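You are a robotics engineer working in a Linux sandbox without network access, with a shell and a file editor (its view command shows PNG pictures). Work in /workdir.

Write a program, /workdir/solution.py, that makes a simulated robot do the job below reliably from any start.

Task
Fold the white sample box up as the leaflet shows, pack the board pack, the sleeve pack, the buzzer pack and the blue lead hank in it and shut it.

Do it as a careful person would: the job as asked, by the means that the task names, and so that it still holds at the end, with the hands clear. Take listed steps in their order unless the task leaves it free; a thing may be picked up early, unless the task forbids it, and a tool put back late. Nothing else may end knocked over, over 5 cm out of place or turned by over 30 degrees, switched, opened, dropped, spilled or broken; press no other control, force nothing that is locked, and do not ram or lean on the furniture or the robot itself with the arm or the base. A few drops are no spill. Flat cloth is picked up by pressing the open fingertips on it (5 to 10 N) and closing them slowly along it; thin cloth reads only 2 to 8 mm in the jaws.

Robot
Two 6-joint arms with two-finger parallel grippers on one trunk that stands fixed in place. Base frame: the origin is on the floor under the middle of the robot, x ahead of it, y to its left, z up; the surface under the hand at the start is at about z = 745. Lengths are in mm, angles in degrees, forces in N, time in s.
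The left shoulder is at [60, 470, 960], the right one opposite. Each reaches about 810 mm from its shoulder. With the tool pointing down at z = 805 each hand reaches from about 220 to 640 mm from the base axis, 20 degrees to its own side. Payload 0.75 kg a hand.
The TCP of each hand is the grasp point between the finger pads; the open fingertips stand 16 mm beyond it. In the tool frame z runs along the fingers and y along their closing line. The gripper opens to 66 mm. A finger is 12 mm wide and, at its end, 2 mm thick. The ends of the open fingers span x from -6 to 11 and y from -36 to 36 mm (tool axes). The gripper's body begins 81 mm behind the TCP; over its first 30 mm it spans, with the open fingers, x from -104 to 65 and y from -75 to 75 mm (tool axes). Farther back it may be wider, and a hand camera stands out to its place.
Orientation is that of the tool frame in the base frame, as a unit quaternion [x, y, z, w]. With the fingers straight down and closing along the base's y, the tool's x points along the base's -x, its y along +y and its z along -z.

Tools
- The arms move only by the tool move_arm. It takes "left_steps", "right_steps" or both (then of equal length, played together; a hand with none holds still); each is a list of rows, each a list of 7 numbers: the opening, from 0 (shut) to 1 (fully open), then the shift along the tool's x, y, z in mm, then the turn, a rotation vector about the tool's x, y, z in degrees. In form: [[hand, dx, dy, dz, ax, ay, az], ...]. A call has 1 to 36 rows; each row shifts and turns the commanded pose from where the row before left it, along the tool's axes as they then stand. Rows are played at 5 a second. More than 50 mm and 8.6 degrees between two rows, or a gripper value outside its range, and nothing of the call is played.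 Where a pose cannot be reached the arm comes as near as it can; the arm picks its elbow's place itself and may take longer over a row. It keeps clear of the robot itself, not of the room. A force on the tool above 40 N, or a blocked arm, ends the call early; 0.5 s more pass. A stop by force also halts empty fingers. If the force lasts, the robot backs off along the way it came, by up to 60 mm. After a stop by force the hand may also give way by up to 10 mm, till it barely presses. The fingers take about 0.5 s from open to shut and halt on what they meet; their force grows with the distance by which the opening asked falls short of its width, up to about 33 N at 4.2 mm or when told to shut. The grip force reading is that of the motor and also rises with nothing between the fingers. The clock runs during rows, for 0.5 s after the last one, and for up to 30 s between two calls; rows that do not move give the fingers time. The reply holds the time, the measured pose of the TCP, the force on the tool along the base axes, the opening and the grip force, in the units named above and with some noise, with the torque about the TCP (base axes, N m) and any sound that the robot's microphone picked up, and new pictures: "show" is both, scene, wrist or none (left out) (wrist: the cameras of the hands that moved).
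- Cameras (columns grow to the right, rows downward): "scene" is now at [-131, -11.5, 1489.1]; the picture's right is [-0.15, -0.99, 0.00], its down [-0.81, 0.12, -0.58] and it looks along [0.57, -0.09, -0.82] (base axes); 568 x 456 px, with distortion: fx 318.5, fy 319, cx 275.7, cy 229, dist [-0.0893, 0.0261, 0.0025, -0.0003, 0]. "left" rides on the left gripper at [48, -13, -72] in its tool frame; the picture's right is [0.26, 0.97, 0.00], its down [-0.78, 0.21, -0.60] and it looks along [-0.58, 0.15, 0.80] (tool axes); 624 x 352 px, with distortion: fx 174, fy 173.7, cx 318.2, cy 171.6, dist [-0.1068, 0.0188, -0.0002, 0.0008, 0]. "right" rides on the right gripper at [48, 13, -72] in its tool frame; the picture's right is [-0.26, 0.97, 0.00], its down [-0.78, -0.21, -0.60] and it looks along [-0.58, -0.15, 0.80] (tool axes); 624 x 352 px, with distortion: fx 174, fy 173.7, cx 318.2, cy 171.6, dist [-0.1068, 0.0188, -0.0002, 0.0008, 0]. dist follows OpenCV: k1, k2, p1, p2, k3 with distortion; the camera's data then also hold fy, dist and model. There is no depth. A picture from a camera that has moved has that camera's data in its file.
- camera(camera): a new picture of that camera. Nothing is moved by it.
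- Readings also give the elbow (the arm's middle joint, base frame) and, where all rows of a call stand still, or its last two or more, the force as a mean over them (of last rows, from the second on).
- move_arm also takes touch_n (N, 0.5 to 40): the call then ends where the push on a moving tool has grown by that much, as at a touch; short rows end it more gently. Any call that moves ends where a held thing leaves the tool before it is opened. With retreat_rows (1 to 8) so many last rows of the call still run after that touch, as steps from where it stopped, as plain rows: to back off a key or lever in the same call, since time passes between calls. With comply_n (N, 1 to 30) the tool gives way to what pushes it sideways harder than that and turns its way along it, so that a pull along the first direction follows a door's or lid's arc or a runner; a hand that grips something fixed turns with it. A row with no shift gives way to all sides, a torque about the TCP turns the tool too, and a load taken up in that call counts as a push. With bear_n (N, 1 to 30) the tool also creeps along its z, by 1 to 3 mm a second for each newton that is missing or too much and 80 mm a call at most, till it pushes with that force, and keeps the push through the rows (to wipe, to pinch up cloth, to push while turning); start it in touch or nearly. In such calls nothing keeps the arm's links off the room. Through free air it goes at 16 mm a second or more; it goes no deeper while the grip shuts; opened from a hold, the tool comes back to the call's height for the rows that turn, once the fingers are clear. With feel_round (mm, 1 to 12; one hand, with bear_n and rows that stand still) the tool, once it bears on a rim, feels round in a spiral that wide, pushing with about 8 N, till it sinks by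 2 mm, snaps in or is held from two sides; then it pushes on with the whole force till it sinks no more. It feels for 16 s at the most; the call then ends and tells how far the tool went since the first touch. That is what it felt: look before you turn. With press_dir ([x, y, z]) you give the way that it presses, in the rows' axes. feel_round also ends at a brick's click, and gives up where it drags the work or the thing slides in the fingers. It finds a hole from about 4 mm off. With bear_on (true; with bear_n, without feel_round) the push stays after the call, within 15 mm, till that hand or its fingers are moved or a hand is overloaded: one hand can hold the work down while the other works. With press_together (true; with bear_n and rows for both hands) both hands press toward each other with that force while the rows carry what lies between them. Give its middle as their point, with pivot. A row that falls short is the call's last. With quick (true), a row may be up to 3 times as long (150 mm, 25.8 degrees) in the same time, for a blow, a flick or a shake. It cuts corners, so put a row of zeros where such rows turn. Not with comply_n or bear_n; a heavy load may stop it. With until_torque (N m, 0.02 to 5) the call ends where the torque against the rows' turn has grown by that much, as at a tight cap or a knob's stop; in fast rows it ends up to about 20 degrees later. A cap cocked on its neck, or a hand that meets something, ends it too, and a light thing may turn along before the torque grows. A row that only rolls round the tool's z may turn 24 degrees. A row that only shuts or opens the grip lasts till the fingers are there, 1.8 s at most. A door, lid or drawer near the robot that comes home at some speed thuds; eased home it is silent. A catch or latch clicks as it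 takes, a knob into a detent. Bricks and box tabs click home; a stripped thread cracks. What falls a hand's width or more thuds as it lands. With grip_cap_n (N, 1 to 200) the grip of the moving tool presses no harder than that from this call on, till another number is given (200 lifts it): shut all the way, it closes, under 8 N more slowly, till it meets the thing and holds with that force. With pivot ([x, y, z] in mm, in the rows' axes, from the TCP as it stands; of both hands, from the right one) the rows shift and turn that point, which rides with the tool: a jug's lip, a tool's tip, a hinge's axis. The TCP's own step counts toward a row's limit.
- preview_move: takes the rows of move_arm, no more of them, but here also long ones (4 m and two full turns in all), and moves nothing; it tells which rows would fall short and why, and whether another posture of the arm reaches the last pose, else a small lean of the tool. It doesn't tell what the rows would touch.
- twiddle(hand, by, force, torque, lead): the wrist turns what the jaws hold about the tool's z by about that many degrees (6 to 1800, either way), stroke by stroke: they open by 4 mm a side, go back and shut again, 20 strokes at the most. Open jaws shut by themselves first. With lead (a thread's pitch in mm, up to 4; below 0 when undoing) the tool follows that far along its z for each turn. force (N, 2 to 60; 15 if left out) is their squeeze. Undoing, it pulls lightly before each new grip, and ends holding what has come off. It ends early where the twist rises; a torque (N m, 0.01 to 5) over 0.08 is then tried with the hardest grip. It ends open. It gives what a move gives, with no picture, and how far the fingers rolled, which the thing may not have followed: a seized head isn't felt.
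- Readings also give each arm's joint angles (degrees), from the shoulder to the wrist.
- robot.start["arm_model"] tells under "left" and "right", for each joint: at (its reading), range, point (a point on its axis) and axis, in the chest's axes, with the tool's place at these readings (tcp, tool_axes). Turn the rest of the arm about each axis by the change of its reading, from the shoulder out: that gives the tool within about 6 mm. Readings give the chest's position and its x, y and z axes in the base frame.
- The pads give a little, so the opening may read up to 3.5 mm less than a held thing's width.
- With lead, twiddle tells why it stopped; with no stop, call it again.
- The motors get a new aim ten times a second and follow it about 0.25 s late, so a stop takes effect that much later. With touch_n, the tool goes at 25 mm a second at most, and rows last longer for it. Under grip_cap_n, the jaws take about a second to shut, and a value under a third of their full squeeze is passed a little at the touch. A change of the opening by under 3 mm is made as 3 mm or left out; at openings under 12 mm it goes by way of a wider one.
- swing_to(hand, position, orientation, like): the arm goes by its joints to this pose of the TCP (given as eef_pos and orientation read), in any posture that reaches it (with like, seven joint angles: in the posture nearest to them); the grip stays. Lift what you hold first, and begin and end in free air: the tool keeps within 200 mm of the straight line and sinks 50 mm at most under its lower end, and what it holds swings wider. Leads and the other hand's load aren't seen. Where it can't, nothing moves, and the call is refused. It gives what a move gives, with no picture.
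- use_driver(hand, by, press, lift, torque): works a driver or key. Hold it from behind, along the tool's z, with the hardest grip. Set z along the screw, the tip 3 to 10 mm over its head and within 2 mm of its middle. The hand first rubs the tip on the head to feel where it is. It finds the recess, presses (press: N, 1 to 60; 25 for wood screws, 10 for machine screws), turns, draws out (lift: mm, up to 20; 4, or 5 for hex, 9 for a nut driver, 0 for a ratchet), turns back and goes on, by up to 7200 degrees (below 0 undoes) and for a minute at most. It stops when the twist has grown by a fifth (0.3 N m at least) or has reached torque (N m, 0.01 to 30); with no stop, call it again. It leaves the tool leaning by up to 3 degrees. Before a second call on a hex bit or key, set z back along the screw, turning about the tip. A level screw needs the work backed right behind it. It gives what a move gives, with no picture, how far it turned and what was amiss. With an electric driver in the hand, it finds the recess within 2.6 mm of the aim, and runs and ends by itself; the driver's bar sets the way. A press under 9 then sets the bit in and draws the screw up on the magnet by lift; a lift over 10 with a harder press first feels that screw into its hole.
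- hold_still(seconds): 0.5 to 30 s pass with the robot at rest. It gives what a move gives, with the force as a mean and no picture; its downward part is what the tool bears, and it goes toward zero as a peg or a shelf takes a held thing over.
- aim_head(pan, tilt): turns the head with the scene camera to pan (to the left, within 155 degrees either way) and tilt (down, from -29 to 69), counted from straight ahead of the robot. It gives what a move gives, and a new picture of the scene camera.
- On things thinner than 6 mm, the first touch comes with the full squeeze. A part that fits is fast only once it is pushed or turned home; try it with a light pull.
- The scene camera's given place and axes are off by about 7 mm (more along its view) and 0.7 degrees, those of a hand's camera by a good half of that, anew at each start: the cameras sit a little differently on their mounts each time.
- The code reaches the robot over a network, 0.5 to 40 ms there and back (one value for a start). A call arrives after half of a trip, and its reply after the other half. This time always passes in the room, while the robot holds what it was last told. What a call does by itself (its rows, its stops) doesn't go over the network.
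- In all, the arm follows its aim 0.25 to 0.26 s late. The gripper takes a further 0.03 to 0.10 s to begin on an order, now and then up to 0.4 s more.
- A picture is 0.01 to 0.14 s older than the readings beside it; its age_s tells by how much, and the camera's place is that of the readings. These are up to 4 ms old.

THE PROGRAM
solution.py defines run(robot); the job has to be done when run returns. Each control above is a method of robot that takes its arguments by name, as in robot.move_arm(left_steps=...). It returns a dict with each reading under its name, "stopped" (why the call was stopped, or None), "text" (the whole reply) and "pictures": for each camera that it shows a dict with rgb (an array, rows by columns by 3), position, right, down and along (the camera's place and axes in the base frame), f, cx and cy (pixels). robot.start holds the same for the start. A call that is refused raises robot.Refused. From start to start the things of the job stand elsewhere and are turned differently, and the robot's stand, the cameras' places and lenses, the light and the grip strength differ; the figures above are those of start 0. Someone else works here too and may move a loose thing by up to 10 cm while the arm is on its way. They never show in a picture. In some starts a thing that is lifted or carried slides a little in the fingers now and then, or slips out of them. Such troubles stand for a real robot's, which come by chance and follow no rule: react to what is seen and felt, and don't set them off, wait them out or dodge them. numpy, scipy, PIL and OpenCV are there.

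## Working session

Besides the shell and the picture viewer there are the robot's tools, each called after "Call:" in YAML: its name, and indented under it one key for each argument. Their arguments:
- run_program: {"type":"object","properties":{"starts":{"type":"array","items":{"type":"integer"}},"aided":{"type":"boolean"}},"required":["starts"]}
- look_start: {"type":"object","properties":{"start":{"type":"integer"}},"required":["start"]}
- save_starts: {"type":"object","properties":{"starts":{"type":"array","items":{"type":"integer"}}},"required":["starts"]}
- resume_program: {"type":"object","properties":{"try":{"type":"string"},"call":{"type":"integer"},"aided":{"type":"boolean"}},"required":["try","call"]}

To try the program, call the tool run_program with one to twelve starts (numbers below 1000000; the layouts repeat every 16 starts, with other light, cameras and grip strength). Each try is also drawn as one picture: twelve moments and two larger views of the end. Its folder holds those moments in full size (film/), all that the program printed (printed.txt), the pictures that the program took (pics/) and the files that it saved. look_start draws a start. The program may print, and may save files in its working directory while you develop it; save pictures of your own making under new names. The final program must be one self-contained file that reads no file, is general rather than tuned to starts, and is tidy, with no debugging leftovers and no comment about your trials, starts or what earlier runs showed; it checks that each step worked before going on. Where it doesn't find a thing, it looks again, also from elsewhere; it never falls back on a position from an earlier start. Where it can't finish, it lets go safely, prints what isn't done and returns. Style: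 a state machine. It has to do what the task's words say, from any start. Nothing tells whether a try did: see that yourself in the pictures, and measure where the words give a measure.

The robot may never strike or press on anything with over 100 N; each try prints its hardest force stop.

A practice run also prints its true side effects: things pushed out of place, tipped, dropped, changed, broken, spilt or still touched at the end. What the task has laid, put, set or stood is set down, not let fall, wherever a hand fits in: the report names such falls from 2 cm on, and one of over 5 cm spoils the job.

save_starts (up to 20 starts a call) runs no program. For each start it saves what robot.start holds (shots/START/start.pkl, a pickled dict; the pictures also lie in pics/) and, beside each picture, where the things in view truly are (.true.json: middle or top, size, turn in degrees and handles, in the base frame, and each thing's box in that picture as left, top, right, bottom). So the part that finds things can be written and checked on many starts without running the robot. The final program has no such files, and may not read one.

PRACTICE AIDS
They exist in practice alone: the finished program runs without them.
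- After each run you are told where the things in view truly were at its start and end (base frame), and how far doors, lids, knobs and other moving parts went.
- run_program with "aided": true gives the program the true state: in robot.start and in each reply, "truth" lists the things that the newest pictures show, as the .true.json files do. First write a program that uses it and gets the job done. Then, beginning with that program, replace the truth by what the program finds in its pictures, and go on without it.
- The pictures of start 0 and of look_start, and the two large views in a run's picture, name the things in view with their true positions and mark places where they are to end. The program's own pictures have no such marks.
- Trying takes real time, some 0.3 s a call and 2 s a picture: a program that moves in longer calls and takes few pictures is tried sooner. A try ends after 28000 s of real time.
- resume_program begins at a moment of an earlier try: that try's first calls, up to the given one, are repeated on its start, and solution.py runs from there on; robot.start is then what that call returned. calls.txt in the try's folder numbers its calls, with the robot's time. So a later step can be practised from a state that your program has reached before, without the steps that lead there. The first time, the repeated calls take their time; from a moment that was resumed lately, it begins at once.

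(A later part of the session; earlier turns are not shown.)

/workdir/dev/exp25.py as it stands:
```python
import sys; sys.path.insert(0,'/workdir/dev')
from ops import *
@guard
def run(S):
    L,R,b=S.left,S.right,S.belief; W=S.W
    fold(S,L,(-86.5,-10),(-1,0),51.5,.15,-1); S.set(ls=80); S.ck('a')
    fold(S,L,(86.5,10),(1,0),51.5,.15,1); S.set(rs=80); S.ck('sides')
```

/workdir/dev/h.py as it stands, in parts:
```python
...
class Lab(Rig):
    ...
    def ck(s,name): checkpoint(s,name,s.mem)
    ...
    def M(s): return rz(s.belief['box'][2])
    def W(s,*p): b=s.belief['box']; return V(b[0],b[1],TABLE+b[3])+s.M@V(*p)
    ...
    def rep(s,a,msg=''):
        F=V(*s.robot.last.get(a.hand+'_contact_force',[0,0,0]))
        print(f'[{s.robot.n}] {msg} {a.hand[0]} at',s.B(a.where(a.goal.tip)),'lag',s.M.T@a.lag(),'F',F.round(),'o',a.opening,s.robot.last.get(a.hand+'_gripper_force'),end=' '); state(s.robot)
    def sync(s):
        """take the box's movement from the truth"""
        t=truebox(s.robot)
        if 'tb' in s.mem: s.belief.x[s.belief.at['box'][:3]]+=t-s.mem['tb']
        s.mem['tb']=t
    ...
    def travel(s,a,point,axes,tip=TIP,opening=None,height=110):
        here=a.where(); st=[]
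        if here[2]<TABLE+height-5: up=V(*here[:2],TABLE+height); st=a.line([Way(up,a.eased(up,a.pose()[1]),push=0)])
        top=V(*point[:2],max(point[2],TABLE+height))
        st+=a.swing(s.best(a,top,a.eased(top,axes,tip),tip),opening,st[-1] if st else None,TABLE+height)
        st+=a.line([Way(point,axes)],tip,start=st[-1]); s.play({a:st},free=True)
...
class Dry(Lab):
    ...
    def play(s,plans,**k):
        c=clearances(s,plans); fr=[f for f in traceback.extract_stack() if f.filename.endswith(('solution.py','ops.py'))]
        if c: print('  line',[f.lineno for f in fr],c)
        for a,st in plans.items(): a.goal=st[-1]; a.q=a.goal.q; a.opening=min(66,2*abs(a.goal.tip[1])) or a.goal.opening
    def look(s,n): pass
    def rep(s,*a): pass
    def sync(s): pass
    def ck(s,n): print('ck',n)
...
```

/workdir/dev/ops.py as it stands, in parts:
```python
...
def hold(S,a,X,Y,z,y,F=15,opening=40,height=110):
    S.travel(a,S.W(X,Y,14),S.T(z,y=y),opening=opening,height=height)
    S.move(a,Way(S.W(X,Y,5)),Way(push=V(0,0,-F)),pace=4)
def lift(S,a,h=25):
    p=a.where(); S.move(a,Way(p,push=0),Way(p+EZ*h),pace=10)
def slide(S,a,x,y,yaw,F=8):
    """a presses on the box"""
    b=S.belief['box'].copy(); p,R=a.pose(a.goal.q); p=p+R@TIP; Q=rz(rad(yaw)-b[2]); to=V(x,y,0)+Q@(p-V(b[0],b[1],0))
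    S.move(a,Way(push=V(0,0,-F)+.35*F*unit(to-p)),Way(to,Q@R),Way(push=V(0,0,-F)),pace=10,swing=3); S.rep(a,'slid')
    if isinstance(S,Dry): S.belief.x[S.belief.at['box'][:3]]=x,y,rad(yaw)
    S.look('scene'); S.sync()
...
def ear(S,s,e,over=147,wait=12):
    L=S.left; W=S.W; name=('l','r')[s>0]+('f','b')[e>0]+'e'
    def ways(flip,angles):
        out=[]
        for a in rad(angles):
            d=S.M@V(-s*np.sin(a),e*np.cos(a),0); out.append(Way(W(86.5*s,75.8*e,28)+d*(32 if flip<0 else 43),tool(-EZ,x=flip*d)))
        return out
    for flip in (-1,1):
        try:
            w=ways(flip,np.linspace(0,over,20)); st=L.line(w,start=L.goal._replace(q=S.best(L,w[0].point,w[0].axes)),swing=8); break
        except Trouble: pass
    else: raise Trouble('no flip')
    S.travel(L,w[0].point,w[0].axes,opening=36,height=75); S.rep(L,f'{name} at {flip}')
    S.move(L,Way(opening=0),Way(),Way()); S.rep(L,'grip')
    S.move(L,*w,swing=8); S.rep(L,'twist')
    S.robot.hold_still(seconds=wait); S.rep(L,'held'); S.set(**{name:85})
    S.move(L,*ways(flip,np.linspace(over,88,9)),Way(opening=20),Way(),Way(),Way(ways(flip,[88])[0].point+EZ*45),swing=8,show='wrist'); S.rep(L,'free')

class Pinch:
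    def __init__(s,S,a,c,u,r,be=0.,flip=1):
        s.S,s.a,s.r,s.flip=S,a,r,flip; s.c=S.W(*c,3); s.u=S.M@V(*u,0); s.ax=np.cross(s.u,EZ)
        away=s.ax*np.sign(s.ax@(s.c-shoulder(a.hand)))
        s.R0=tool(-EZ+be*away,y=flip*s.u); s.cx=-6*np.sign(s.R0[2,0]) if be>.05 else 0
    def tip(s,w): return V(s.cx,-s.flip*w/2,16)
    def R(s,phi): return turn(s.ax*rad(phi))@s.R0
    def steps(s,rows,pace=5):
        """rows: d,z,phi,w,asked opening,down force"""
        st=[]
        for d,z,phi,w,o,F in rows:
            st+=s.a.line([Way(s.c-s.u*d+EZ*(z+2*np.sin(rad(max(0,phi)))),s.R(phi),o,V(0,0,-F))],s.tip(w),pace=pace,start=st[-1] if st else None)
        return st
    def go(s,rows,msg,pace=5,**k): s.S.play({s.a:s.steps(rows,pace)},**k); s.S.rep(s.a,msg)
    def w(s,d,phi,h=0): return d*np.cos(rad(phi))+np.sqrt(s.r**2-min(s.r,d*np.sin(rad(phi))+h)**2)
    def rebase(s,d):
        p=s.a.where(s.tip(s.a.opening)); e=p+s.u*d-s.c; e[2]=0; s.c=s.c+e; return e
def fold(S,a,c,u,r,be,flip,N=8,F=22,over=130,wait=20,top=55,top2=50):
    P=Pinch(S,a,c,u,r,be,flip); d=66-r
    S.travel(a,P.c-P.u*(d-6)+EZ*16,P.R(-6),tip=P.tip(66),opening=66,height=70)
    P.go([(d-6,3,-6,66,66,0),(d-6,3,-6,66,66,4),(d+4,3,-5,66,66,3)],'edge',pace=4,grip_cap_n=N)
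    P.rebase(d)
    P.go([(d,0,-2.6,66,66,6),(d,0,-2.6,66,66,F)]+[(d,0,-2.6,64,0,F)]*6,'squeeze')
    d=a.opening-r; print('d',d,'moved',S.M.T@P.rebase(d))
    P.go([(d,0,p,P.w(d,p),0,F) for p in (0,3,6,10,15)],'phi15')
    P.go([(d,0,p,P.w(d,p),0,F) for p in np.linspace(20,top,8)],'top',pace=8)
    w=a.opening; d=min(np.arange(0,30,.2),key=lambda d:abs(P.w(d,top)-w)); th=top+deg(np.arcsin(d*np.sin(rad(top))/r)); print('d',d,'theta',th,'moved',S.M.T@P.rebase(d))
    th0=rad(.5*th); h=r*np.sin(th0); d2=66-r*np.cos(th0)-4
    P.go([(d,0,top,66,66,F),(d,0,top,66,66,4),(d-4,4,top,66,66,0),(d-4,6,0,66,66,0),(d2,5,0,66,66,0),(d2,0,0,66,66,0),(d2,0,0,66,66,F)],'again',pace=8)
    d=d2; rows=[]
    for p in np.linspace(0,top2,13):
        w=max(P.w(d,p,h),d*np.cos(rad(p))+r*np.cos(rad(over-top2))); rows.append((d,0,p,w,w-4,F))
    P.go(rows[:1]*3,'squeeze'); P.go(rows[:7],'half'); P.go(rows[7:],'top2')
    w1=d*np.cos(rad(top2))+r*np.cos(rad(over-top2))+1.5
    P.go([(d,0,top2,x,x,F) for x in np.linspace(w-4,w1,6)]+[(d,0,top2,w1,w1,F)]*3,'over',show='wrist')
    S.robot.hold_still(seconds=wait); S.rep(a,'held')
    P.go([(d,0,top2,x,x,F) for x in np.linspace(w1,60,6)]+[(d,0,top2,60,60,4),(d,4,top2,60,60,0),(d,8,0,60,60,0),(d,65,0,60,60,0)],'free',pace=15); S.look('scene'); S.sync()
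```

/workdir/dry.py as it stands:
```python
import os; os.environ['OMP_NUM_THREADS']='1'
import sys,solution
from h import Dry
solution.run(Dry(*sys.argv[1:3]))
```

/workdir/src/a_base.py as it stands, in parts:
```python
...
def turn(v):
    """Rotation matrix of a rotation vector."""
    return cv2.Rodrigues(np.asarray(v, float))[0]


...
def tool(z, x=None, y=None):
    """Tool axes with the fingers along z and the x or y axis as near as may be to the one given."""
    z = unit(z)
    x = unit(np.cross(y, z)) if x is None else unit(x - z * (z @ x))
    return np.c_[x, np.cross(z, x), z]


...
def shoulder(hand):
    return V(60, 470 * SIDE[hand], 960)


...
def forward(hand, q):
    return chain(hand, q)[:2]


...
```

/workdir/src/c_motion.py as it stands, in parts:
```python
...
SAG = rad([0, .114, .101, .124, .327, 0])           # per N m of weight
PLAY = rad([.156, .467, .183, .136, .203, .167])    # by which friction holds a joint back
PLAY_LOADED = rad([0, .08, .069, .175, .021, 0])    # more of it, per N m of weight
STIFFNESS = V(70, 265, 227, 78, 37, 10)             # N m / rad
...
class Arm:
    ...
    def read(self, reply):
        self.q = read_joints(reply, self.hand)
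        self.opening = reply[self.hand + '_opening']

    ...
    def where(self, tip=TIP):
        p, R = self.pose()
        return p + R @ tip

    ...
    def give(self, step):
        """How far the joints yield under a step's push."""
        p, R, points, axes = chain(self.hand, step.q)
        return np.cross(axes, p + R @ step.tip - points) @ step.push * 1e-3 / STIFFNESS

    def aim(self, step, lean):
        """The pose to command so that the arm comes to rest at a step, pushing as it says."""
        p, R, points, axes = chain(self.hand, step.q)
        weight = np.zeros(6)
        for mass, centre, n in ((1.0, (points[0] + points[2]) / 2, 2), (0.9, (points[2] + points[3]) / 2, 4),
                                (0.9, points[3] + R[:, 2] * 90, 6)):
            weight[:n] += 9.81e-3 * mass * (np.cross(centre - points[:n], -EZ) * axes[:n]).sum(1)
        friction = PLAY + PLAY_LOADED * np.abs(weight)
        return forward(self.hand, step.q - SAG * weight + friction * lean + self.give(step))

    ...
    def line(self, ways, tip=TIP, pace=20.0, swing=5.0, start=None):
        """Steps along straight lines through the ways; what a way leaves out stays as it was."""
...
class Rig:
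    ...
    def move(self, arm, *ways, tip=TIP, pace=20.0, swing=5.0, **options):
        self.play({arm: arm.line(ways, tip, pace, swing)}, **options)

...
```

Call:
resume_program:
  try: "023_start9"
  call: 28
  aided: true

```text
start 9: the program ran to its end; ended at 218 s after 88 calls; force stops 0; side effects: none; picture: runs/026_start9/film.png
truly, at the start (base frame, mm): white sample box middle [397.0, 111.0, 746.0], turned 10.0 degrees; board pack middle [413.0, -224.0, 755.0], turned -66.0 degrees; white sample box inside top [397.0, 112.0, 748.0], turned 10.0 degrees; sleeve pack middle [294.0, -170.0, 754.0], turned -55.0 degrees; buzzer pack middle [607.0, -235.0, 754.0], turned 80.0 degrees; blue lead hank middle [438.0, -137.0, 755.0], turned 149.0 degrees; white sample box left side middle [287.0, 90.0, 746.0], turned to -0.0 degrees (shut 90.0, open 0.0); white sample box left front ear middle [306.0, -13.0, 746.0], turned to -0.0 degrees (shut 90.0, open 0.0); white sample box left back ear middle [268.0, 193.0, 746.0], turned to 0.0 degrees (shut 90.0, open 0.0); white sample box front wall middle [416.0, 8.0, 746.0], turned to -0.0 degrees (shut 90.0, open 0.0); white sample box wall top middle [421.0, -21.0, 746.0], turned to -0.0 degrees (shut 90.0, open 0.0); white sample box inner wall middle [426.0, -49.0, 746.0], turned to -0.0 degrees (shut 90.0, open 0.0); white sample box back wall middle [378.0, 214.0, 746.0], turned to -0.0 degrees (shut 90.0, open 0.0); white sample box right side middle [507.0, 131.0, 746.0], turned to -0.0 degrees (shut 90.0, open 0.0); white sample box left lid wing middle [260.0, 296.0, 746.0], turned to 0.0 degrees (shut 90.0, open 0.0); white sample box right front ear middle [526.0, 28.0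, 746.0], turned to -0.0 degrees (shut 90.0, open 0.0)
truly, at the end (base frame, mm): white sample box middle [338.0, 119.0, 746.0], turned 8.0 degrees; board pack middle [413.0, -224.0, 755.0], turned -66.0 degrees; white sample box inside top [338.0, 121.0, 748.0], turned 8.0 degrees; sleeve pack middle [294.0, -170.0, 754.0], turned -55.0 degrees; buzzer pack middle [607.0, -235.0, 754.0], turned 80.0 degrees; blue lead hank middle [438.0, -137.0, 755.0], turned 149.0 degrees; white sample box front wall middle [352.0, 15.0, 747.0], turned to 0.2 degrees (shut 90.0, open 0.0); white sample box back wall middle [324.0, 223.0, 747.0], turned to 0.0 degrees (shut 90.0, open 0.0); white sample box right side middle [449.0, 134.0, 747.0], turned to 0.0 degrees (shut 90.0, open 0.0); white sample box left side middle [227.0, 104.0, 747.0], turned to 0.2 degrees (shut 90.0, open 0.0); white sample box wall top middle [356.0, -14.0, 747.0], turned to -0.0 degrees (shut 90.0, open 0.0); white sample box right back ear middle [435.0, 237.0, 747.0], turned to 0.6 degrees (shut 90.0, open 0.0); white sample box right front ear middle [463.0, 30.0, 747.0], turned to 0.3 degrees (shut 90.0, open 0.0); white sample box left back ear middle [213.0, 207.0, 747.0], turned to 0.5 degrees (shut 90.0, open 0.0); white sample box left front ear middle [242.0, 0.0, 747.0], turned to 0.2 degrees (shut 90.0, open 0.0); white sample box inner wall middle [360.0, -42.0, 747.0], turned to 0.0 degrees (shut 90.0, open 0.0)
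truly, parts that move: white sample box left side turns from 90 (shut) to 0 (open) degrees: -0 at the start, -0 to 13.8 on the way, 0.2 at the end; white sample box left front ear turns from 90 (shut) to 0 (open) degrees: -0 at the start, -0 to 0.3 on the way, 0.2 at the end; white sample box left back ear turns from 90 (shut) to 0 (open) degrees: 0 at the start, 0 to 0.6 on the way, 0.5 at the end; white sample box front wall turns from 90 (shut) to 0 (open) degrees: -0 at the start, -0 to 0.2 on the way, 0.2 at the end; white sample box wall top turns from 90 (shut) to 0 (open) degrees: -0 at the start, -0 to -0 on the way, -0 at the end; white sample box inner wall turns from 90 (shut) to 0 (open) degrees: -0 at the start, -0 to -0 on the way, 0 at the end; white sample box back wall turns from 90 (shut) to 0 (open) degrees: -0 at the start, -0 to 0.1 on the way, 0 at the end; white sample box right side turns from 90 (shut) to 0 (open) degrees: -0 at the start, -0 to 11.9 on the way, 0 at the end
resumed /workdir/runs/023_start9/ck.pkl parked
-86.5 N 3 F 14 roll -2.6 (0.1 58.1 4.1) (0.4 46.5 0.8) (0.4 34.2 1.8) (0.4 22.0 1.3) (0.4 0.0 21.6) (0.4 0.0 21.6) (0.4 0.0 21.0) tip [-24.6   5.9   0.3] box [-24.6  -1.6]
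-86.5 N 5 F 14 roll -2.6 (0.4 60.3 4.8) (0.2 48.2 0.9) (0.2 35.8 1.4) (0.2 23.9 1.3) (0.2 0.0 1.6) (0.2 0.0 1.3) (0.2 0.0 1.4) tip [-25.9   6.1   0.3] box [-24.   -1.2]
-86.5 N 8 F 14 roll -2.6 (0.3 59.8 7.9) (0.0 57.0 0.1) (0.1 42.6 0.0) (0.1 30.0 0.1) (0.1 11.3 1.1) (0.1 0.0 1.2) (0.1 0.0 1.6) tip [-24.9   6.    0.4] box [-23.4  -0.8]
-86.5 N 12 F 16 roll -2.6 (0.3 60.8 10.5) (13.7 59.4 10.3) (13.7 59.4 9.9) (13.7 59.4 9.9) (13.7 59.4 9.9) (13.8 59.2 9.6) (13.8 59.2 10.0) tip [-1.1  2.7  0.6] box [-0.6  1.4]
86.5 N 3 F 14 roll -2.6 (0.2 61.3 3.3) (0.2 45.6 0.1) (0.2 31.4 0.1) (0.2 16.8 0.0) (0.2 0.0 9.1) (0.2 0.0 9.2) (0.2 0.0 9.0) tip [23.4  5.7  1.9] box [9.8 2.2]
86.5 N 5 F 14 roll -2.6 (0.3 60.3 6.2) (0.0 57.5 0.0) (0.0 44.0 0.3) (0.0 29.8 0.0) (0.0 0.1 0.1) (0.0 0.1 0.0) (0.0 0.1 0.0) tip [22.5  5.2  2.5] box [4.6 2.2]
86.5 N 8 F 14 roll -2.6 (0.4 58.1 7.2) (11.9 56.6 5.4) (11.9 56.6 5.3) (11.9 56.6 6.2) (11.9 56.6 5.7) (11.9 56.6 5.7) (11.9 56.3 5.4) tip [-2.8  4.4  0.7] box [-4.8  3.2]
86.5 N 12 F 16 roll -2.6 (0.2 59.2 10.3) (11.0 48.4 8.0) (10.8 46.3 9.7) (10.8 46.1 9.8) (10.8 45.4 10.3) (10.8 44.7 10.1) (10.8 44.0 9.6) tip [5.2 6.3 1.8] box [-10.2   3.2]
floor F 6 [(63.7, 1.7), (60.5, 2.2), (55.3, 3.1), (47.9, 3.0), (40.3, 3.4)]
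floor F 16 [(62.4, 6.5), (60.6, 5.2), (60.6, 5.9), (60.5, 5.9), (55.2, 5.4)]
```

```bash
cd /workdir
python3 - <<'E'
s=open('dev/ops.py').read()
s=s[:s.index('class Pinch')]
s+='''class Pinch:
    def __init__(s,S,a,c,u,r,be=0.,flip=1):
        s.S,s.a,s.r,s.flip=S,a,r,flip; s.c=S.W(*c,3); s.u=S.M@V(*u,0); s.ax=np.cross(s.u,EZ)
        away=s.ax*np.sign(s.ax@(s.c-shoulder(a.hand)))
        s.R0=tool(-EZ+be*away,y=flip*s.u); s.cx=-6*np.sign(s.R0[2,0]) if be>.05 else 0
    def tip(s,w): return V(s.cx,-s.flip*w/2,16)
    def R(s,phi): return turn(s.ax*rad(phi))@s.R0
    def steps(s,rows,pace=5):
        """rows: d,z,phi,w,asked opening,down force[,inward force]"""
        st=[]
        for d,z,phi,w,o,F,*H in rows:
            st+=s.a.line([Way(s.c-s.u*d+EZ*(z+2*np.sin(rad(max(0,phi)))),s.R(phi),o,V(0,0,-F)-s.u*sum(H))],s.tip(w),pace=pace,swing=6.5,start=st[-1] if st else None)
        return st
    def go(s,rows,msg,pace=5,**k): s.S.play({s.a:s.steps(rows,pace)},**k); s.S.rep(s.a,msg)
    def w(s,d,phi,h=0): return d*np.cos(rad(phi))+np.sqrt(s.r**2-min(s.r,d*np.sin(rad(phi))+h)**2)
    def d(s,w,phi,h=0): return min(np.arange(-8,30,.2),key=lambda d:abs(s.w(d,phi,h)-w))
    def rebase(s,d):
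        p=s.a.where(s.tip(s.a.opening)); e=p+s.u*d-s.c; e[2]=0; s.c=s.c+e; return e
def fold(S,a,c,u,r,be,flip,N=11,F=16,over=131,wait=20):
    P=Pinch(S,a,c,u,r,be,flip); d=66-r-4; H=2
    S.travel(a,P.c-P.u*d+EZ*12,P.R(-2.6),tip=P.tip(66),opening=66,height=70)
    S.move(a,Way(),Way(),grip_cap_n=N,free=True)
    P.go([(d,0,-2.6,66,66,0),(d,0,-2.6,66,66,F)]+[(d,0,-2.6,62,0,F,H)]*7,'squeeze',pace=4)
    d=P.d(a.opening,0); P.rebase(d)
    P.go([(d,0,p,P.w(d,p),0,F,H) for p in (-2,-1.2,0,2,5,9,13,17,21,24)],'one')
    d=max(2,P.d(a.opening,24)); P.rebase(d); h=r*np.sin(rad(9))
    P.go([(d,0,24,66,66,F/2),(d,0,24,66,66,F/2),(d,0,-1,66,66,F/2),(d,0,-1,66,66,F)]+[(d,0,-1,P.w(d,0,h),0,F,H)]*5,'squeeze',pace=8)
    d=P.d(a.opening,0,h); P.rebase(d)
    P.go([(d,0,p,P.w(d,p,h),0,F,H) for p in np.linspace(2,52,11)],'two',pace=8)
    d=max(2,P.d(a.opening,52,h)); P.rebase(d)
    P.go([(d,0,52,66,66,F/2),(d,0,52,66,66,F/2),(d,0,0,66,66,F/2)],'back',pace=8)
    P.go([(2+(d-2)*w/66,0,0,w,w-3,F/2) for w in np.linspace(60,3,10)]+[(2,0,0,3,0,F/2)]*2,'close',pace=8,grip_cap_n=25)
    P.rebase(2)
    P.go([(2,0,over-90,3,0,F/2)],'over')
    S.robot.hold_still(seconds=wait); S.rep(a,'held')
    P.go([(2,0,-8,3,0,4),(6,3,-8,20,20,0),(6,3,-8,20,20,0),(6,65,0,30,30,0)],'free',pace=15); S.look('scene'); S.sync()
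'''
open('dev/ops.py','w').write(s)
E
cp dev/exp25.py solution.py; python3 dry.py 023 parked | sort | uniq | head -20
```

```text
ck a
ck sides
```

Call:
resume_program:
  try: "023_start9"
  call: 28
  aided: true

```text
start 9: the program ran to its end; ended at 83 s after 7 calls; force stops 1, the hardest at 40 N; side effects: kit box is still touched; picture: runs/027_start9/film.png
truly, at the start (base frame, mm): white sample box middle [397.0, 111.0, 746.0], turned 10.0 degrees; board pack middle [413.0, -224.0, 755.0], turned -66.0 degrees; white sample box inside top [397.0, 112.0, 748.0], turned 10.0 degrees; sleeve pack middle [294.0, -170.0, 754.0], turned -55.0 degrees; buzzer pack middle [607.0, -235.0, 754.0], turned 80.0 degrees; blue lead hank middle [438.0, -137.0, 755.0], turned 149.0 degrees; white sample box left side middle [287.0, 90.0, 746.0], turned to -0.0 degrees (shut 90.0, open 0.0); white sample box left front ear middle [306.0, -13.0, 746.0], turned to -0.0 degrees (shut 90.0, open 0.0); white sample box left back ear middle [268.0, 193.0, 746.0], turned to 0.0 degrees (shut 90.0, open 0.0); white sample box front wall middle [416.0, 8.0, 746.0], turned to -0.0 degrees (shut 90.0, open 0.0); white sample box wall top middle [421.0, -21.0, 746.0], turned to -0.0 degrees (shut 90.0, open 0.0); white sample box inner wall middle [426.0, -49.0, 746.0], turned to -0.0 degrees (shut 90.0, open 0.0); white sample box back wall middle [378.0, 214.0, 746.0], turned to -0.0 degrees (shut 90.0, open 0.0); white sample box right side middle [507.0, 131.0, 746.0], turned to -0.0 degrees (shut 90.0, open 0.0); white sample box left lid wing middle [260.0, 296.0, 746.0], turned to 0.0 degrees (shut 90.0, open 0.0); white sample box right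 front ear middle [526.0, 28.0, 746.0], turned to -0.0 degrees (shut 90.0, open 0.0)
truly, at the end (base frame, mm): white sample box middle [404.0, 117.0, 748.0], turned 11.0 degrees; board pack middle [413.0, -224.0, 755.0], turned -66.0 degrees; white sample box inside top [404.0, 119.0, 749.0], turned 11.0 degrees; sleeve pack middle [294.0, -170.0, 754.0], turned -55.0 degrees; buzzer pack middle [607.0, -235.0, 754.0], turned 80.0 degrees; blue lead hank middle [438.0, -137.0, 755.0], turned 149.0 degrees; white sample box left side middle [297.0, 96.0, 759.0], turned to 25.6 degrees (shut 90.0, open 0.0); white sample box left front ear middle [317.0, -7.0, 758.0], turned to -0.0 degrees (shut 90.0, open 0.0); white sample box left back ear middle [276.0, 198.0, 760.0], turned to 0.0 degrees (shut 90.0, open 0.0); white sample box front wall middle [425.0, 15.0, 747.0], turned to 0.4 degrees (shut 90.0, open 0.0); white sample box back wall middle [384.0, 220.0, 748.0], turned to -0.9 degrees (shut 90.0, open 0.0); white sample box wall top middle [430.0, -14.0, 747.0], turned to -0.1 degrees (shut 90.0, open 0.0); white sample box inner wall middle [436.0, -42.0, 747.0], turned to -0.0 degrees (shut 90.0, open 0.0); white sample box right side middle [514.0, 139.0, 748.0], turned to 0.1 degrees (shut 90.0, open 0.0); white sample box left lid wing middle [264.0, 301.0, 748.0], turned to 0.2 degrees (shut 90.0, open 0.0); white sample box right front ear middle [535.0, 36.0, 747.0], turned to 0.2 degrees (shut 90.0, open 0.0)
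truly, parts that move: white sample box left side turns from 90 (shut) to 0 (open) degrees: -0 at the start, -0 to 59.6 on the way, 25.6 at the end; white sample box left front ear turns from 90 (shut) to 0 (open) degrees: -0 at the start, -0 to -0 on the way, -0 at the end; white sample box left back ear turns from 90 (shut) to 0 (open) degrees: 0 at the start, 0 to 0 on the way, 0 at the end; white sample box front wall turns from 90 (shut) to 0 (open) degrees: -0 at the start, -0 to 0.4 on the way, 0.4 at the end; white sample box wall top turns from 90 (shut) to 0 (open) degrees: -0 at the start, -0.1 to -0 on the way, -0.1 at the end; white sample box inner wall turns from 90 (shut) to 0 (open) degrees: -0 at the start, -0 to -0 on the way, -0 at the end; white sample box back wall turns from 90 (shut) to 0 (open) degrees: -0 at the start, -0.9 to 0.1 on the way, -0.9 at the end; white sample box right side turns from 90 (shut) to 0 (open) degrees: -0 at the start, -0 to 0.1 on the way, 0.1 at the end
resumed /workdir/runs/023_start9/ck.pkl parked
[31] squeeze l at [-79.2  -7.3   2.4] lag [ 3.2 -2.7  0.6] F [-4. -7. 19.] o 59.4 9.7 | box [395.0, 111.0, 746.0] 10.0 0 
[32] one l at [-79.1  -4.8   2.4] lag [-1.3 -2.5  1.4] F [-12.   9.  19.] o 56.1 8.7 | box [395.0, 113.0, 746.0] 10.0 0 ls=30.7
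[33] squeeze l at [-82.   -0.5   2.3] lag [ 1.7 -4.4  0.7] F [-8.  1. 18.] o 56.8 9.1 | box [395.0, 117.0, 746.0] 10.0 0 ls=9.0
[34] two l at [-77.8  -2.    0.6] lag [-3.7  1.6  4. ] F [-18.  10.  24.] o 47.3 10.3 | box [403.0, 119.0, 746.0] 11.0 0 ls=59.6
TROUBLE a move ended early: stopped in row 2 (left hand): the force on the tool passed its limit at 40 N (the readings are from after the stop); the commanded pose is now the measured one
[('h.py', 179), ('solution.py', 6), ('ops.py', 86), ('ops.py', 69), ('c_motion.py', 152)]
```

```bash
cd /workdir && python3 - <<'E'
s=open('dev/ops.py').read()
s=s[:s.index('def fold(')]
s+='''def fold(S,a,c,u,r,be,flip,N=11,F=14,over=131,wait=20,end=82):
    P=Pinch(S,a,c,u,r,be,flip); d=66-r-4; H=2
    S.travel(a,P.c-P.u*d+EZ*12,P.R(-2.6),tip=P.tip(66),opening=66,height=70)
    P.go([(d,0,-2.6,66,66,0),(d,0,-2.6,66,66,F)]+[(d,0,-2.6,62,0,F,H)]*7,'squeeze',pace=4,grip_cap_n=N)
    d=P.d(a.opening,0); P.rebase(d)
    P.go([(d,0,p,P.w(d,p),0,F,H) for p in (-2,-1.2,0,2,5,9,13,17,21,24)],'one')
    def again(phi,h,d2,F):
        w=a.opening; d=P.d(w,phi,h); P.rebase(d); print('d',d)
        return [(d,1,phi,w+2,w+3,0),(d,5,phi,w+3,w+3,0),(min(d,d2-3),6,phi,66,66,0),(d2-3,6,-1,66,66,0),(d2,5,-1,66,66,0),(d2,0,-1,66,66,0),(d2,0,-1,66,66,F)]
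    h=r*np.sin(rad(9)); d=66-r-3
    P.go(again(24,0,d,F)+[(d,0,-1,P.w(d,0,h),0,F,H)]*6,'squeeze',pace=8,grip_cap_n=7)
    d=P.d(a.opening,0,h); P.rebase(d)
    P.go([(d,0,p,P.w(d,p,h),0,F,H) for p in np.linspace(2,52,11)],'two',pace=8)
    d=10
    P.go(again(52,h,d,7),'back',pace=8)
    P.go([(2+(d-2)*w/66,0,0,w,w-3,7) for w in np.linspace(60,3,10)]+[(2,0,0,3,0,7)]*2,'close',pace=8,grip_cap_n=25)
    P.rebase(2)
    P.go([(2,0,over-90,3,0,7)],'over')
    S.robot.hold_still(seconds=wait); S.rep(a,'held')
    e=end-90
    P.go([(2,0,e,3,0,4),(6,3,e,20,20,0),(6,3,e,20,20,0),(6,65,0,30,30,0)],'free',pace=15); S.look('scene'); S.sync()
'''
open('dev/ops.py','w').write(s)
E
python3 dry.py 023 parked | sort | uniq | head -20
```

```text
ck a
ck sides
d 10.400000000000016
d 11.400000000000016
```

Call:
resume_program:
  try: "023_start9"
  call: 28
  aided: true

```text
start 9: the program ran to its end; ended at 166 s after 24 calls; force stops 0; side effects: none; picture: runs/028_start9/film.png
truly, at the start (base frame, mm): white sample box middle [397.0, 111.0, 746.0], turned 10.0 degrees; board pack middle [413.0, -224.0, 755.0], turned -66.0 degrees; white sample box inside top [397.0, 112.0, 748.0], turned 10.0 degrees; sleeve pack middle [294.0, -170.0, 754.0], turned -55.0 degrees; buzzer pack middle [607.0, -235.0, 754.0], turned 80.0 degrees; blue lead hank middle [438.0, -137.0, 755.0], turned 149.0 degrees; white sample box left side middle [287.0, 90.0, 746.0], turned to -0.0 degrees (shut 90.0, open 0.0); white sample box left front ear middle [306.0, -13.0, 746.0], turned to -0.0 degrees (shut 90.0, open 0.0); white sample box left back ear middle [268.0, 193.0, 746.0], turned to 0.0 degrees (shut 90.0, open 0.0); white sample box front wall middle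 [416.0, 8.0, 746.0], turned to -0.0 degrees (shut 90.0, open 0.0); white sample box wall top middle [421.0, -21.0, 746.0], turned to -0.0 degrees (shut 90.0, open 0.0); white sample box inner wall middle [426.0, -49.0, 746.0], turned to -0.0 degrees (shut 90.0, open 0.0); white sample box back wall middle [378.0, 214.0, 746.0], turned to -0.0 degrees (shut 90.0, open 0.0); white sample box right side middle [507.0, 131.0, 746.0], turned to -0.0 degrees (shut 90.0, open 0.0); white sample box left lid wing middle [260.0, 296.0, 746.0], turned to 0.0 degrees (shut 90.0, open 0.0); white sample box right front ear middle [526.0, 28.0, 746.0], turned to -0.0 degrees (shut 90.0, open 0.0)
truly, at the end (base frame, mm): white sample box middle [395.0, 123.0, 746.0], turned 14.0 degrees; board pack middle [413.0, -224.0, 755.0], turned -66.0 degrees; white sample box inside top [395.0, 124.0, 748.0], turned 14.0 degrees; sleeve pack middle [294.0, -170.0, 754.0], turned -55.0 degrees; buzzer pack middle [607.0, -235.0, 754.0], turned 80.0 degrees; blue lead hank middle [438.0, -137.0, 755.0], turned 149.0 degrees; white sample box right side middle [504.0, 150.0, 748.0], turned to 3.5 degrees (shut 90.0, open 0.0); white sample box right back ear middle [478.0, 251.0, 748.0], turned to 0.5 degrees (shut 90.0, open 0.0); white sample box right front ear middle [530.0, 48.0, 748.0], turned to 0.5 degrees (shut 90.0, open 0.0); white sample box back wall middle [370.0, 224.0, 746.0], turned to -0.0 degrees (shut 90.0, open 0.0); white sample box front wall middle [421.0, 21.0, 747.0], turned to 0.1 degrees (shut 90.0, open 0.0); white sample box wall top middle [428.0, -7.0, 747.0], turned to 0.0 degrees (shut 90.0, open 0.0); white sample box left side middle [304.0, 99.0,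 771.0], turned to 72.8 degrees (shut 90.0, open 0.0); white sample box inner wall middle [436.0, -35.0, 747.0], turned to 0.0 degrees (shut 90.0, open 0.0); white sample box left back ear middle [279.0, 200.0, 771.0], turned to 0.1 degrees (shut 90.0, open 0.0); white sample box left front ear middle [330.0, -2.0, 771.0], turned to 0.0 degrees (shut 90.0, open 0.0)
truly, parts that move: white sample box left side turns from 90 (shut) to 0 (open) degrees: -0 at the start, -0 to 124.7 on the way, 72.8 at the end; white sample box left front ear turns from 90 (shut) to 0 (open) degrees: -0 at the start, -0 to -0 on the way, 0 at the end; white sample box left back ear turns from 90 (shut) to 0 (open) degrees: 0 at the start, 0 to 0.2 on the way, 0.1 at the end; white sample box front wall turns from 90 (shut) to 0 (open) degrees: -0 at the start, -0 to 0.4 on the way, 0.1 at the end; white sample box wall top turns from 90 (shut) to 0 (open) degrees: -0 at the start, -0 to -0 on the way, 0 at the end; white sample box inner wall turns from 90 (shut) to 0 (open) degrees: -0 at the start, -0 to -0 on the way, 0 at the end; white sample box back wall turns from 90 (shut) to 0 (open) degrees: -0 at the start, -0.7 to 0.2 on the way, -0 at the end; white sample box right side turns from 90 (shut) to 0 (open) degrees: -0 at the start, -0.1 to 3.7 on the way, 3.5 at the end
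0] 10.0 0 
[31] one l at [-80.6  -5.5   2.3] lag [-0.7 -2.1  1.6] F [-14.   9.  18.] o 54.7 8.0 | box [395.0, 112.0, 746.0] 10.0 0 ls=29.8
d 3.6000000000000103
[32] squeeze l at [-74.2  -4.    2.5] lag [-0.  -1.5  0.5] F [-4. -4. 16.] o 63.1 5.9 | box [397.0, 113.0, 746.0] 10.0 0 ls=8.6
[33] two l at [-69.5  -4.5   1.3] lag [-4.3  0.5  3.3] F [-18.  12.  22.] o 54.0 7.3 | box [400.0, 113.0, 746.0] 11.0 0 ls=72.5
d 7.000000000000014
[34] back l at [-65.8  -4.9   2.8] lag [-1.3  0.3  0.2] F [  8. -12.  11.] o 65.9 0.0 | box [400.0, 113.0, 746.0] 10.0 0 ls=33.4 fw=0.4 rfe=0.6
[35] close l at [-81.1  -4.2   2.6] lag [ 6.  -0.4  0.4] F [-6.  2. 14.] o 2.0 26.9 | box [401.0, 115.0, 746.0] 10.0 0 ls=89.2 rfe=0.4
[36] over l at [-79.6  -4.3   1.5] lag [-2.   0.1  2.8] F [-14.  10.  12.] o 2.2 26.8 | box [402.0, 114.0, 746.0] 11.0 0 ls=123.3 rfe=0.4
[37] held l at [-79.6  -4.3   1.5] lag [-2.   0.1  2.8] F [-3.  4. 12.] o 2.2 26.9 | box [403.0, 114.0, 746.0] 11.0 0 ls=124.7 rfe=0.4
[38] free l at [-77.2  -4.4  67.2] lag [-0.4  0.2  0.8] F [-1. -1. -8.] o 30.0 0.1 | box [401.0, 117.0, 746.0] 11.0 0 ls=73.8 rfe=0.4
== checkpoint a: call 40 t=116.1
[42] squeeze l at [77.2 10.3  1.5] lag [-1.2 -0.3  1.5] F [14. -5. 15.] o 59.1 9.3 | box [402.0, 118.0, 746.0] 11.0 0 ls=73.7 rs=0.4 rfe=0.4
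[43] one l at [68.6 13.3 -1.1] lag [10.  -3.   4.9] F [ 6. -6.  5.] o 39.1 0.1 | box [392.0, 119.0, 746.0] 12.0 0 ls=73.2 rs=3.7 rfe=0.4
d -8.0
[44] squeeze l at [59.3 15.5  1.7] lag [-1.3 -2.4  1.3] F [ 8. -2. 15.] o 58.9 4.5 | box [387.0, 119.0, 747.0] 11.0 0 ls=73.2 rfe=0.4
[45] two l at [ 45.5  17.8 -16.4] lag [15.6 -2.4 21. ] F [ 0. -1.  3.] o 2.1 0.1 | box [390.0, 123.0, 747.0] 12.0 0 ls=73.1 fw=0.4 bw=-0.7 rs=3.3 rfe=0.4 rbe=0.5
d -8.0
[46] back l at [44.3 18.5  2.4] lag [ 0.4 -1.3  0.6] F [ 0.  0. 11.] o 65.7 0.1 | box [387.0, 122.0, 748.0] 13.0 1 ls=72.9 rs=0.7 rbe=0.4
[47] close l at [58.7 20.1  1.9] lag [-6.1 -2.8  1.1] F [11. -4.  9.] o 0.0 19.6 | box [382.0, 122.0, 746.0] 13.0 0 ls=72.8 rs=3.5 rfe=0.5 rbe=0.5
[48] over l at [56.3 20.2  1.8] lag [ 4.  -0.1  2.5] F [-1. -1. 10.] o 0.0 19.8 | box [381.0, 123.0, 746.0] 13.0 0 ls=72.8 rs=3.5 rfe=0.5 rbe=0.5
[49] held l at [56.3 20.2  1.8] lag [ 4.  -0.1  2.5] F [ 0. -0.  9.] o 0.0 19.8 | box [381.0, 123.0, 746.0] 13.0 0 ls=72.8 rs=3.5 rfe=0.5 rbe=0.5
[50] free l at [56.1 18.9 65.6] lag [0.1 1.1 2.4] F [12. -8. -6.] o 30.0 0.1 | box [395.0, 123.0, 746.0] 14.0 0 ls=72.8 rs=3.5 rfe=0.5 rbe=0.5
== checkpoint sides: call 52 t=166.4
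```

```bash
cd /workdir && python3 - <<'E'
s=open('dev/ops.py').read()
s=s[:s.index('def fold(')]
s+='''def fold(S,a,c,u,r,be,flip,N=11,F=14,over=137,wait=25,end=82,D=5,strokes=3):
    H=2
    def again(phi,h,d2,F):
        w=a.opening; d=P.d(w,phi,h); P.rebase(d); print('d',d)
        return [(d,1,phi,w+2,w+3,0),(d,5,phi,w+3,w+3,0),(min(d,d2-3),6,phi,66,66,0),(d2-3,6,-2,66,66,0),(d2,5,-2,66,66,0),(d2,0,-2,66,66,0),(d2,0,-2,66,66,F)]
    for k in range(5):
        P=Pinch(S,a,c,u,r,be,flip); d=66-r-4
        S.travel(a,P.c-P.u*d+EZ*12,P.R(-2.6),tip=P.tip(66),opening=66,height=70 if k==0 else 12)
        P.go([(d,0,-2.6,66,66,0),(d,0,-2.6,66,66,F)]+[(d+x,0,-2.6,62,r-3,F,H) for x in (0,1,2,3,3,3,3)],'squeeze',pace=4,grip_cap_n=N)
        d=P.d(a.opening,0); P.rebase(d); ph=(-2,-1.2,0,2,5,9,13,17,21)
        P.go([(d+D*(i+1)/len(ph),0,p,P.w(d,p),r-3,F,H) for i,p in enumerate(ph)],'one')
        if a.opening<r-1.5 and not isinstance(S,Dry):
            P.go([(d,2,21,r,r,0),(d,14,10,66,66,0)],'failed'); S.sync(); continue
        h=r*np.sin(rad(7)); d=66-r-3
        P.go(again(21,0,d,F)+[(d+x,0,-2,P.w(d,0,h),r-3,F,H) for x in (0,1,2,2,2,2)],'squeeze',pace=8,grip_cap_n=8)
        d=P.d(a.opening,0,h); P.rebase(d); ph=np.linspace(1,52,11)
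        P.go([(d+D*(i+1)/len(ph),0,p,P.w(d,p,h),r-10,F,H) for i,p in enumerate(ph)],'two',pace=8)
        if a.opening>r-8 or isinstance(S,Dry): break
        P.go([(d,3,52,r,r,0),(d,14,10,66,66,0)],'failed'); S.sync()
    d=10
    P.go(again(52,h,d,7),'back',pace=8)
    P.go([(2+(d-2)*w/66,0,0,w,w-3,7) for w in np.linspace(60,3,10)]+[(2,0,0,3,0,7)]*2,'close',pace=8,grip_cap_n=25)
    P.rebase(2)
    P.go([(2,0,over-90,3,0,7)],'over')
    S.robot.hold_still(seconds=wait); S.rep(a,'held')
    e=end-90
    P.go([(2,0,e,3,0,4),(6,3,e,20,20,0),(6,3,e,20,20,0),(6,65,0,30,30,0)],'free',pace=15,grip_cap_n=200); S.look('scene'); S.sync()
'''
s=s.replace("    S.travel(L,w[0].point,w[0].axes,opening=36,height=75); S.rep(L,f'{name} at {flip}')\n    S.move(L,Way(opening=0),Way(),Way()); S.rep(L,'grip')\n    S.move(L,*w,swing=8); S.rep(L,'twist')\n    S.robot.hold_still(seconds=wait); S.rep(L,'held');","    S.travel(L,w[0].point,w[0].axes,opening=36,height=75)\n    S.move(L,Way(opening=0),Way(),Way(),*w,swing=8)\n    S.robot.hold_still(seconds=wait); S.rep(L,name+' held');").replace(",swing=8,show='wrist'); S.rep(L,'free')",",swing=8); S.sync()")
open('dev/ops.py','w').write(s)
E
cat > solution.py <<'E'
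import sys; sys.path.insert(0,'/workdir/dev')
from ops import *
@guard
def run(S):
    L,R,b=S.left,S.right,S.belief; W=S.W
    S.set(ls=73)
    fold(S,L,(86.5,10),(1,0),51.5,.15,1); S.set(rs=80); S.ck('sides')
    S.travel(L,W(0,90,150),DOWN)
    hold(S,R,-15,-180,(.25,.8,-1),(1,-.2,0),10,60); S.sync()
    for s,e in ((1,1),(-1,1),(1,-1),(-1,-1)): ear(S,s,e)
    lift(S,R,60); S.travel(L,W(0,190,150),DOWN); S.look('scene'); S.sync(); S.rep(L); S.ck('ears')
E
python3 dry.py 028 a | sort | uniq | head -20
```

```text
  line [7, 96, 68] {'l rail-floor': 12, 'l rail-table': 13}
  line [9, 4] {'r mount-table': 11}
TROUBLE no flip
[('h.py', 179), ('solution.py', 10), ('ops.py', 49)]
ck sides
d 10.400000000000016
d 11.400000000000016
```

Call:
resume_program:
  try: "028_start9"
  call: 40
  aided: true

```text
start 9: the program ran to its end; ended at 233 s after 32 calls; force stops 0; side effects: kit box inner is still touched; picture: runs/029_start9/film.png
truly, at the start (base frame, mm): white sample box middle [397.0, 111.0, 746.0], turned 10.0 degrees; board pack middle [413.0, -224.0, 755.0], turned -66.0 degrees; white sample box inside top [397.0, 112.0, 748.0], turned 10.0 degrees; sleeve pack middle [294.0, -170.0, 754.0], turned -55.0 degrees; buzzer pack middle [607.0, -235.0, 754.0], turned 80.0 degrees; blue lead hank middle [438.0, -137.0, 755.0], turned 149.0 degrees; white sample box left side middle [287.0, 90.0, 746.0], turned to -0.0 degrees (shut 90.0, open 0.0); white sample box left front ear middle [306.0, -13.0, 746.0], turned to -0.0 degrees (shut 90.0, open 0.0); white sample box left back ear middle [268.0, 193.0, 746.0], turned to 0.0 degrees (shut 90.0, open 0.0); white sample box front wall middle [416.0, 8.0, 746.0], turned to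 -0.0 degrees (shut 90.0, open 0.0); white sample box wall top middle [421.0, -21.0, 746.0], turned to -0.0 degrees (shut 90.0, open 0.0); white sample box inner wall middle [426.0, -49.0, 746.0], turned to -0.0 degrees (shut 90.0, open 0.0); white sample box back wall middle [378.0, 214.0, 746.0], turned to -0.0 degrees (shut 90.0, open 0.0); white sample box right side middle [507.0, 131.0, 746.0], turned to -0.0 degrees (shut 90.0, open 0.0); white sample box left lid wing middle [260.0, 296.0, 746.0], turned to 0.0 degrees (shut 90.0, open 0.0); white sample box right front ear middle [526.0, 28.0, 746.0], turned to -0.0 degrees (shut 90.0, open 0.0)
truly, at the end (base frame, mm): white sample box middle [308.0, 131.0, 747.0], turned 11.0 degrees; board pack middle [413.0, -224.0, 755.0], turned -66.0 degrees; white sample box inside top [308.0, 133.0, 748.0], turned 11.0 degrees; sleeve pack middle [294.0, -170.0, 754.0], turned -55.0 degrees; buzzer pack middle [607.0, -235.0, 754.0], turned 80.0 degrees; blue lead hank middle [438.0, -137.0, 755.0], turned 149.0 degrees; white sample box inner wall middle [338.0, -28.0, 746.0], turned to 0.3 degrees (shut 90.0, open 0.0); white sample box wall top middle [333.0, 0.0, 746.0], turned to -0.3 degrees (shut 90.0, open 0.0); white sample box left back ear middle [196.0, 216.0, 771.0], turned to 0.1 degrees (shut 90.0, open 0.0); white sample box front wall middle [328.0, 28.0, 747.0], turned to -0.0 degrees (shut 90.0, open 0.0); white sample box left front ear middle [235.0, 10.0, 771.0], turned to 0.0 degrees (shut 90.0, open 0.0); white sample box back wall middle [288.0, 234.0, 747.0], turned to 0.0 degrees (shut 90.0, open 0.0); white sample box left side middle [215.0, 113.0, 771.0], turned to 72.2 degrees (shut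 90.0, open 0.0); white sample box left lid wing middle [169.0, 316.0, 747.0], turned to 0.2 degrees (shut 90.0, open 0.0); white sample box right front ear middle [418.0, 45.0, 772.0], turned to 0.0 degrees (shut 90.0, open 0.0); white sample box lid middle [270.0, 332.0, 747.0], turned to -0.0 degrees (shut 90.0, open 0.0)
truly, parts that move: white sample box left side turns from 90 (shut) to 0 (open) degrees: -0 at the start, -0 to 124.7 on the way, 72.2 at the end; white sample box left front ear turns from 90 (shut) to 0 (open) degrees: -0 at the start, -0 to -0 on the way, 0 at the end; white sample box left back ear turns from 90 (shut) to 0 (open) degrees: 0 at the start, 0 to 0.2 on the way, 0.1 at the end; white sample box front wall turns from 90 (shut) to 0 (open) degrees: -0 at the start, -0 to 0.5 on the way, -0 at the end; white sample box wall top turns from 90 (shut) to 0 (open) degrees: -0 at the start, -0.3 to -0 on the way, -0.3 at the end; white sample box inner wall turns from 90 (shut) to 0 (open) degrees: -0 at the start, -0 to 0.3 on the way, 0.3 at the end; white sample box back wall turns from 90 (shut) to 0 (open) degrees: -0 at the start, -0 to 0.1 on the way, 0 at the end; white sample box right side turns from 90 (shut) to 0 (open) degrees: -0 at the start, -0 to 131.4 on the way, 78.3 at the end
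] F [ 7. -1. 16.] o 58.9 9.5 | box [380.0, 120.0, 746.0] 11.0 0 ls=73.0 rfe=0.4 rbe=0.4
[47] one l at [63.8 16.   1.2] lag [ 6.3 -3.8  2.5] F [13. -8.  4.] o 49.1 0.1 | box [367.0, 121.0, 746.0] 11.0 0 ls=72.8 rfe=0.4 rbe=0.4
[48] failed l at [74.6 11.5 17.3] lag [0.4 0.7 0. ] F [-12.   8.   3.] o 65.9 0.0 | box [363.0, 120.0, 746.0] 11.0 0 ls=72.8 rfe=0.4 rbe=0.4
[50] squeeze l at [72.7 11.7  1.7] lag [ 0.3 -1.7  1.3] F [10. -2. 15.] o 59.1 9.7 | box [359.0, 121.0, 746.0] 11.0 0 ls=72.7 rfe=0.4 rbe=0.4
[51] one l at [62.9 15.8  1.3] lag [ 6.3 -4.1  2.5] F [12. -9.  3.] o 47.5 0.1 | box [345.0, 122.0, 746.0] 12.0 0 ls=72.6 rs=2.7 rfe=0.4 rbe=0.5
[52] failed l at [74.1 11.  17.7] lag [ 0.1  0.7 -0.3] F [-11.   8.   4.] o 65.7 0.0 | box [340.0, 121.0, 746.0] 11.0 0 ls=72.6 rs=2.8 rbe=0.5
[54] squeeze l at [74.1 11.3  1.6] lag [-1.1 -1.3  1.4] F [11. -3. 15.] o 59.1 10.3 | box [338.0, 122.0, 746.0] 11.0 0 ls=72.6 rs=3.0 rbe=0.5
[55] one l at [66.3 15.2  1.6] lag [ 4.3 -3.9  2.1] F [10. -8.  5.] o 50.5 5.6 | box [325.0, 124.0, 746.0] 12.0 0 ls=72.5 rs=26.0 rbe=0.5
d -0.9999999999999938
[56] squeeze l at [54.5 15.8  1.6] lag [ 1.1 -0.5  1.4] F [16. -8. 16.] o 62.7 6.7 | box [321.0, 124.0, 746.0] 11.0 0 ls=72.5 rs=6.4 rbe=0.5
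[57] two l at [46.7 17.4  1.6] lag [ 2.7 -1.7  3. ] F [ 6.  3. 20.] o 53.1 4.9 | box [312.0, 126.0, 746.0] 12.0 0 ls=72.4 rs=67.8 rbe=0.4
d 4.000000000000011
[58] back l at [39.4 19.3  1.8] lag [ 2.4 -1.9  1.2] F [ 2. -1. 14.] o 65.9 0.1 | box [312.0, 127.0, 746.0] 12.0 0 ls=72.4 rs=30.5 rbe=0.4
[59] close l at [53.  19.6  2.1] lag [-3.3 -2.1  0.9] F [ 8. -4.  8.] o 3.4 2.9 | box [306.0, 128.0, 746.0] 11.0 0 ls=72.3 fw=0.5 rs=83.3 rbe=0.4
[60] over l at [48.  19.7  1.9] lag [ 4.8 -0.1  2.6] F [-0. -1. 12.] o 2.1 26.6 | box [304.0, 128.0, 746.0] 12.0 0 ls=72.3 rs=130.3
[61] held l at [48.  19.7  1.9] lag [ 4.8 -0.1  2.6] F [-2. -0. 12.] o 2.1 27.1 | box [304.0, 128.0, 746.0] 12.0 0 ls=72.2 rs=131.4
[62] free l at [48.2 20.8 67.5] lag [ 0.6 -1.2  0.5] F [11. -8. -6.] o 30.0 0.0 | box [306.0, 131.0, 746.0] 11.0 0 ls=72.2 rs=78.1
== checkpoint sides: call 64 t=194.7
[70] rbe held l at [62.8 36.1 29.5] lag [ 0.3  3.6 -1.5] F [-4.  2.  6.] o 2.0 26.4 | box [308.0, 131.0, 746.0] 11.0 0 ls=72.2 rs=91.1 rbe=148.2
TROUBLE a move ended early: stopped in row 15 (left hand): the arm was blocked (arm near the robot's body); the commanded pose is now the measured one
[('h.py', 179), ('solution.py', 10), ('ops.py', 50), ('h.py', 97), ('c_motion.py', 152)]
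```

```bash
cd /workdir && python3 - <<'E'
s=open('src/c_motion.py').read()
s=s.replace("""        friction = PLAY + PLAY_LOADED * np.abs(weight)
        return forward(self.hand, step.q - SAG * weight + friction * lean + self.give(step))""","""        give = self.give(step)
        friction = PLAY + PLAY_LOADED * np.abs(weight - give * STIFFNESS)
        return forward(self.hand, step.q - SAG * weight + friction * lean + give)""")
s=s.replace("# more of it, per N m of weight","# more of it, per N m of load")
open('src/c_motion.py','w').write(s)
s=open('dev/ops.py').read()
s=s.replace("N=11,F=14,over=137,wait=25,end=82,D=5","N=11,F=17,over=137,wait=25,end=82,D=2").replace("for x in (0,1,2,3,3,3,3)","for x in (0,1,1,1,1,1,1)").replace("for x in (0,1,2,2,2,2)","for x in (0,1,1,1,1,1)")
open('dev/ops.py','w').write(s)
E
cat > solution.py <<'E'
import sys; sys.path.insert(0,'/workdir/dev')
from ops import *
@guard
def run(S):
    L,R,b=S.left,S.right,S.belief; W=S.W
    S.set(ls=73)
    fold(S,L,(86.5,10),(1,0),51.5,.15,1); S.set(rs=80); S.ck('sides')
    S.travel(L,W(0,90,150),DOWN)
    hold(S,R,-15,-180,(.25,.8,-1),(1,-.2,0),10,60); slide(S,R,390,170,0,12)
    for s,e in ((1,1),(-1,1),(1,-1),(-1,-1)): ear(S,s,e)
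    lift(S,R,60); S.travel(L,W(0,190,150),DOWN); S.look('scene'); S.sync(); S.rep(L); S.ck('ears')
E
python3 dry.py 028 a | sort | uniq | head -20
```

```text
  line [10, 50] {'l q1 limit': 15}
  line [10, 51] {'l mount-r cam': 2}
  line [10, 51] {'l q1 limit': 15}
  line [11, 6] {'r mount-table': 11}
  line [7, 96, 68] {'l rail-floor': 12, 'l rail-table': 13}
  line [9, 10] {'r mount-table': 11}
  line [9, 4] {'r mount-table': 11}
ck ears
ck sides
d 10.400000000000016
d 11.400000000000016
```

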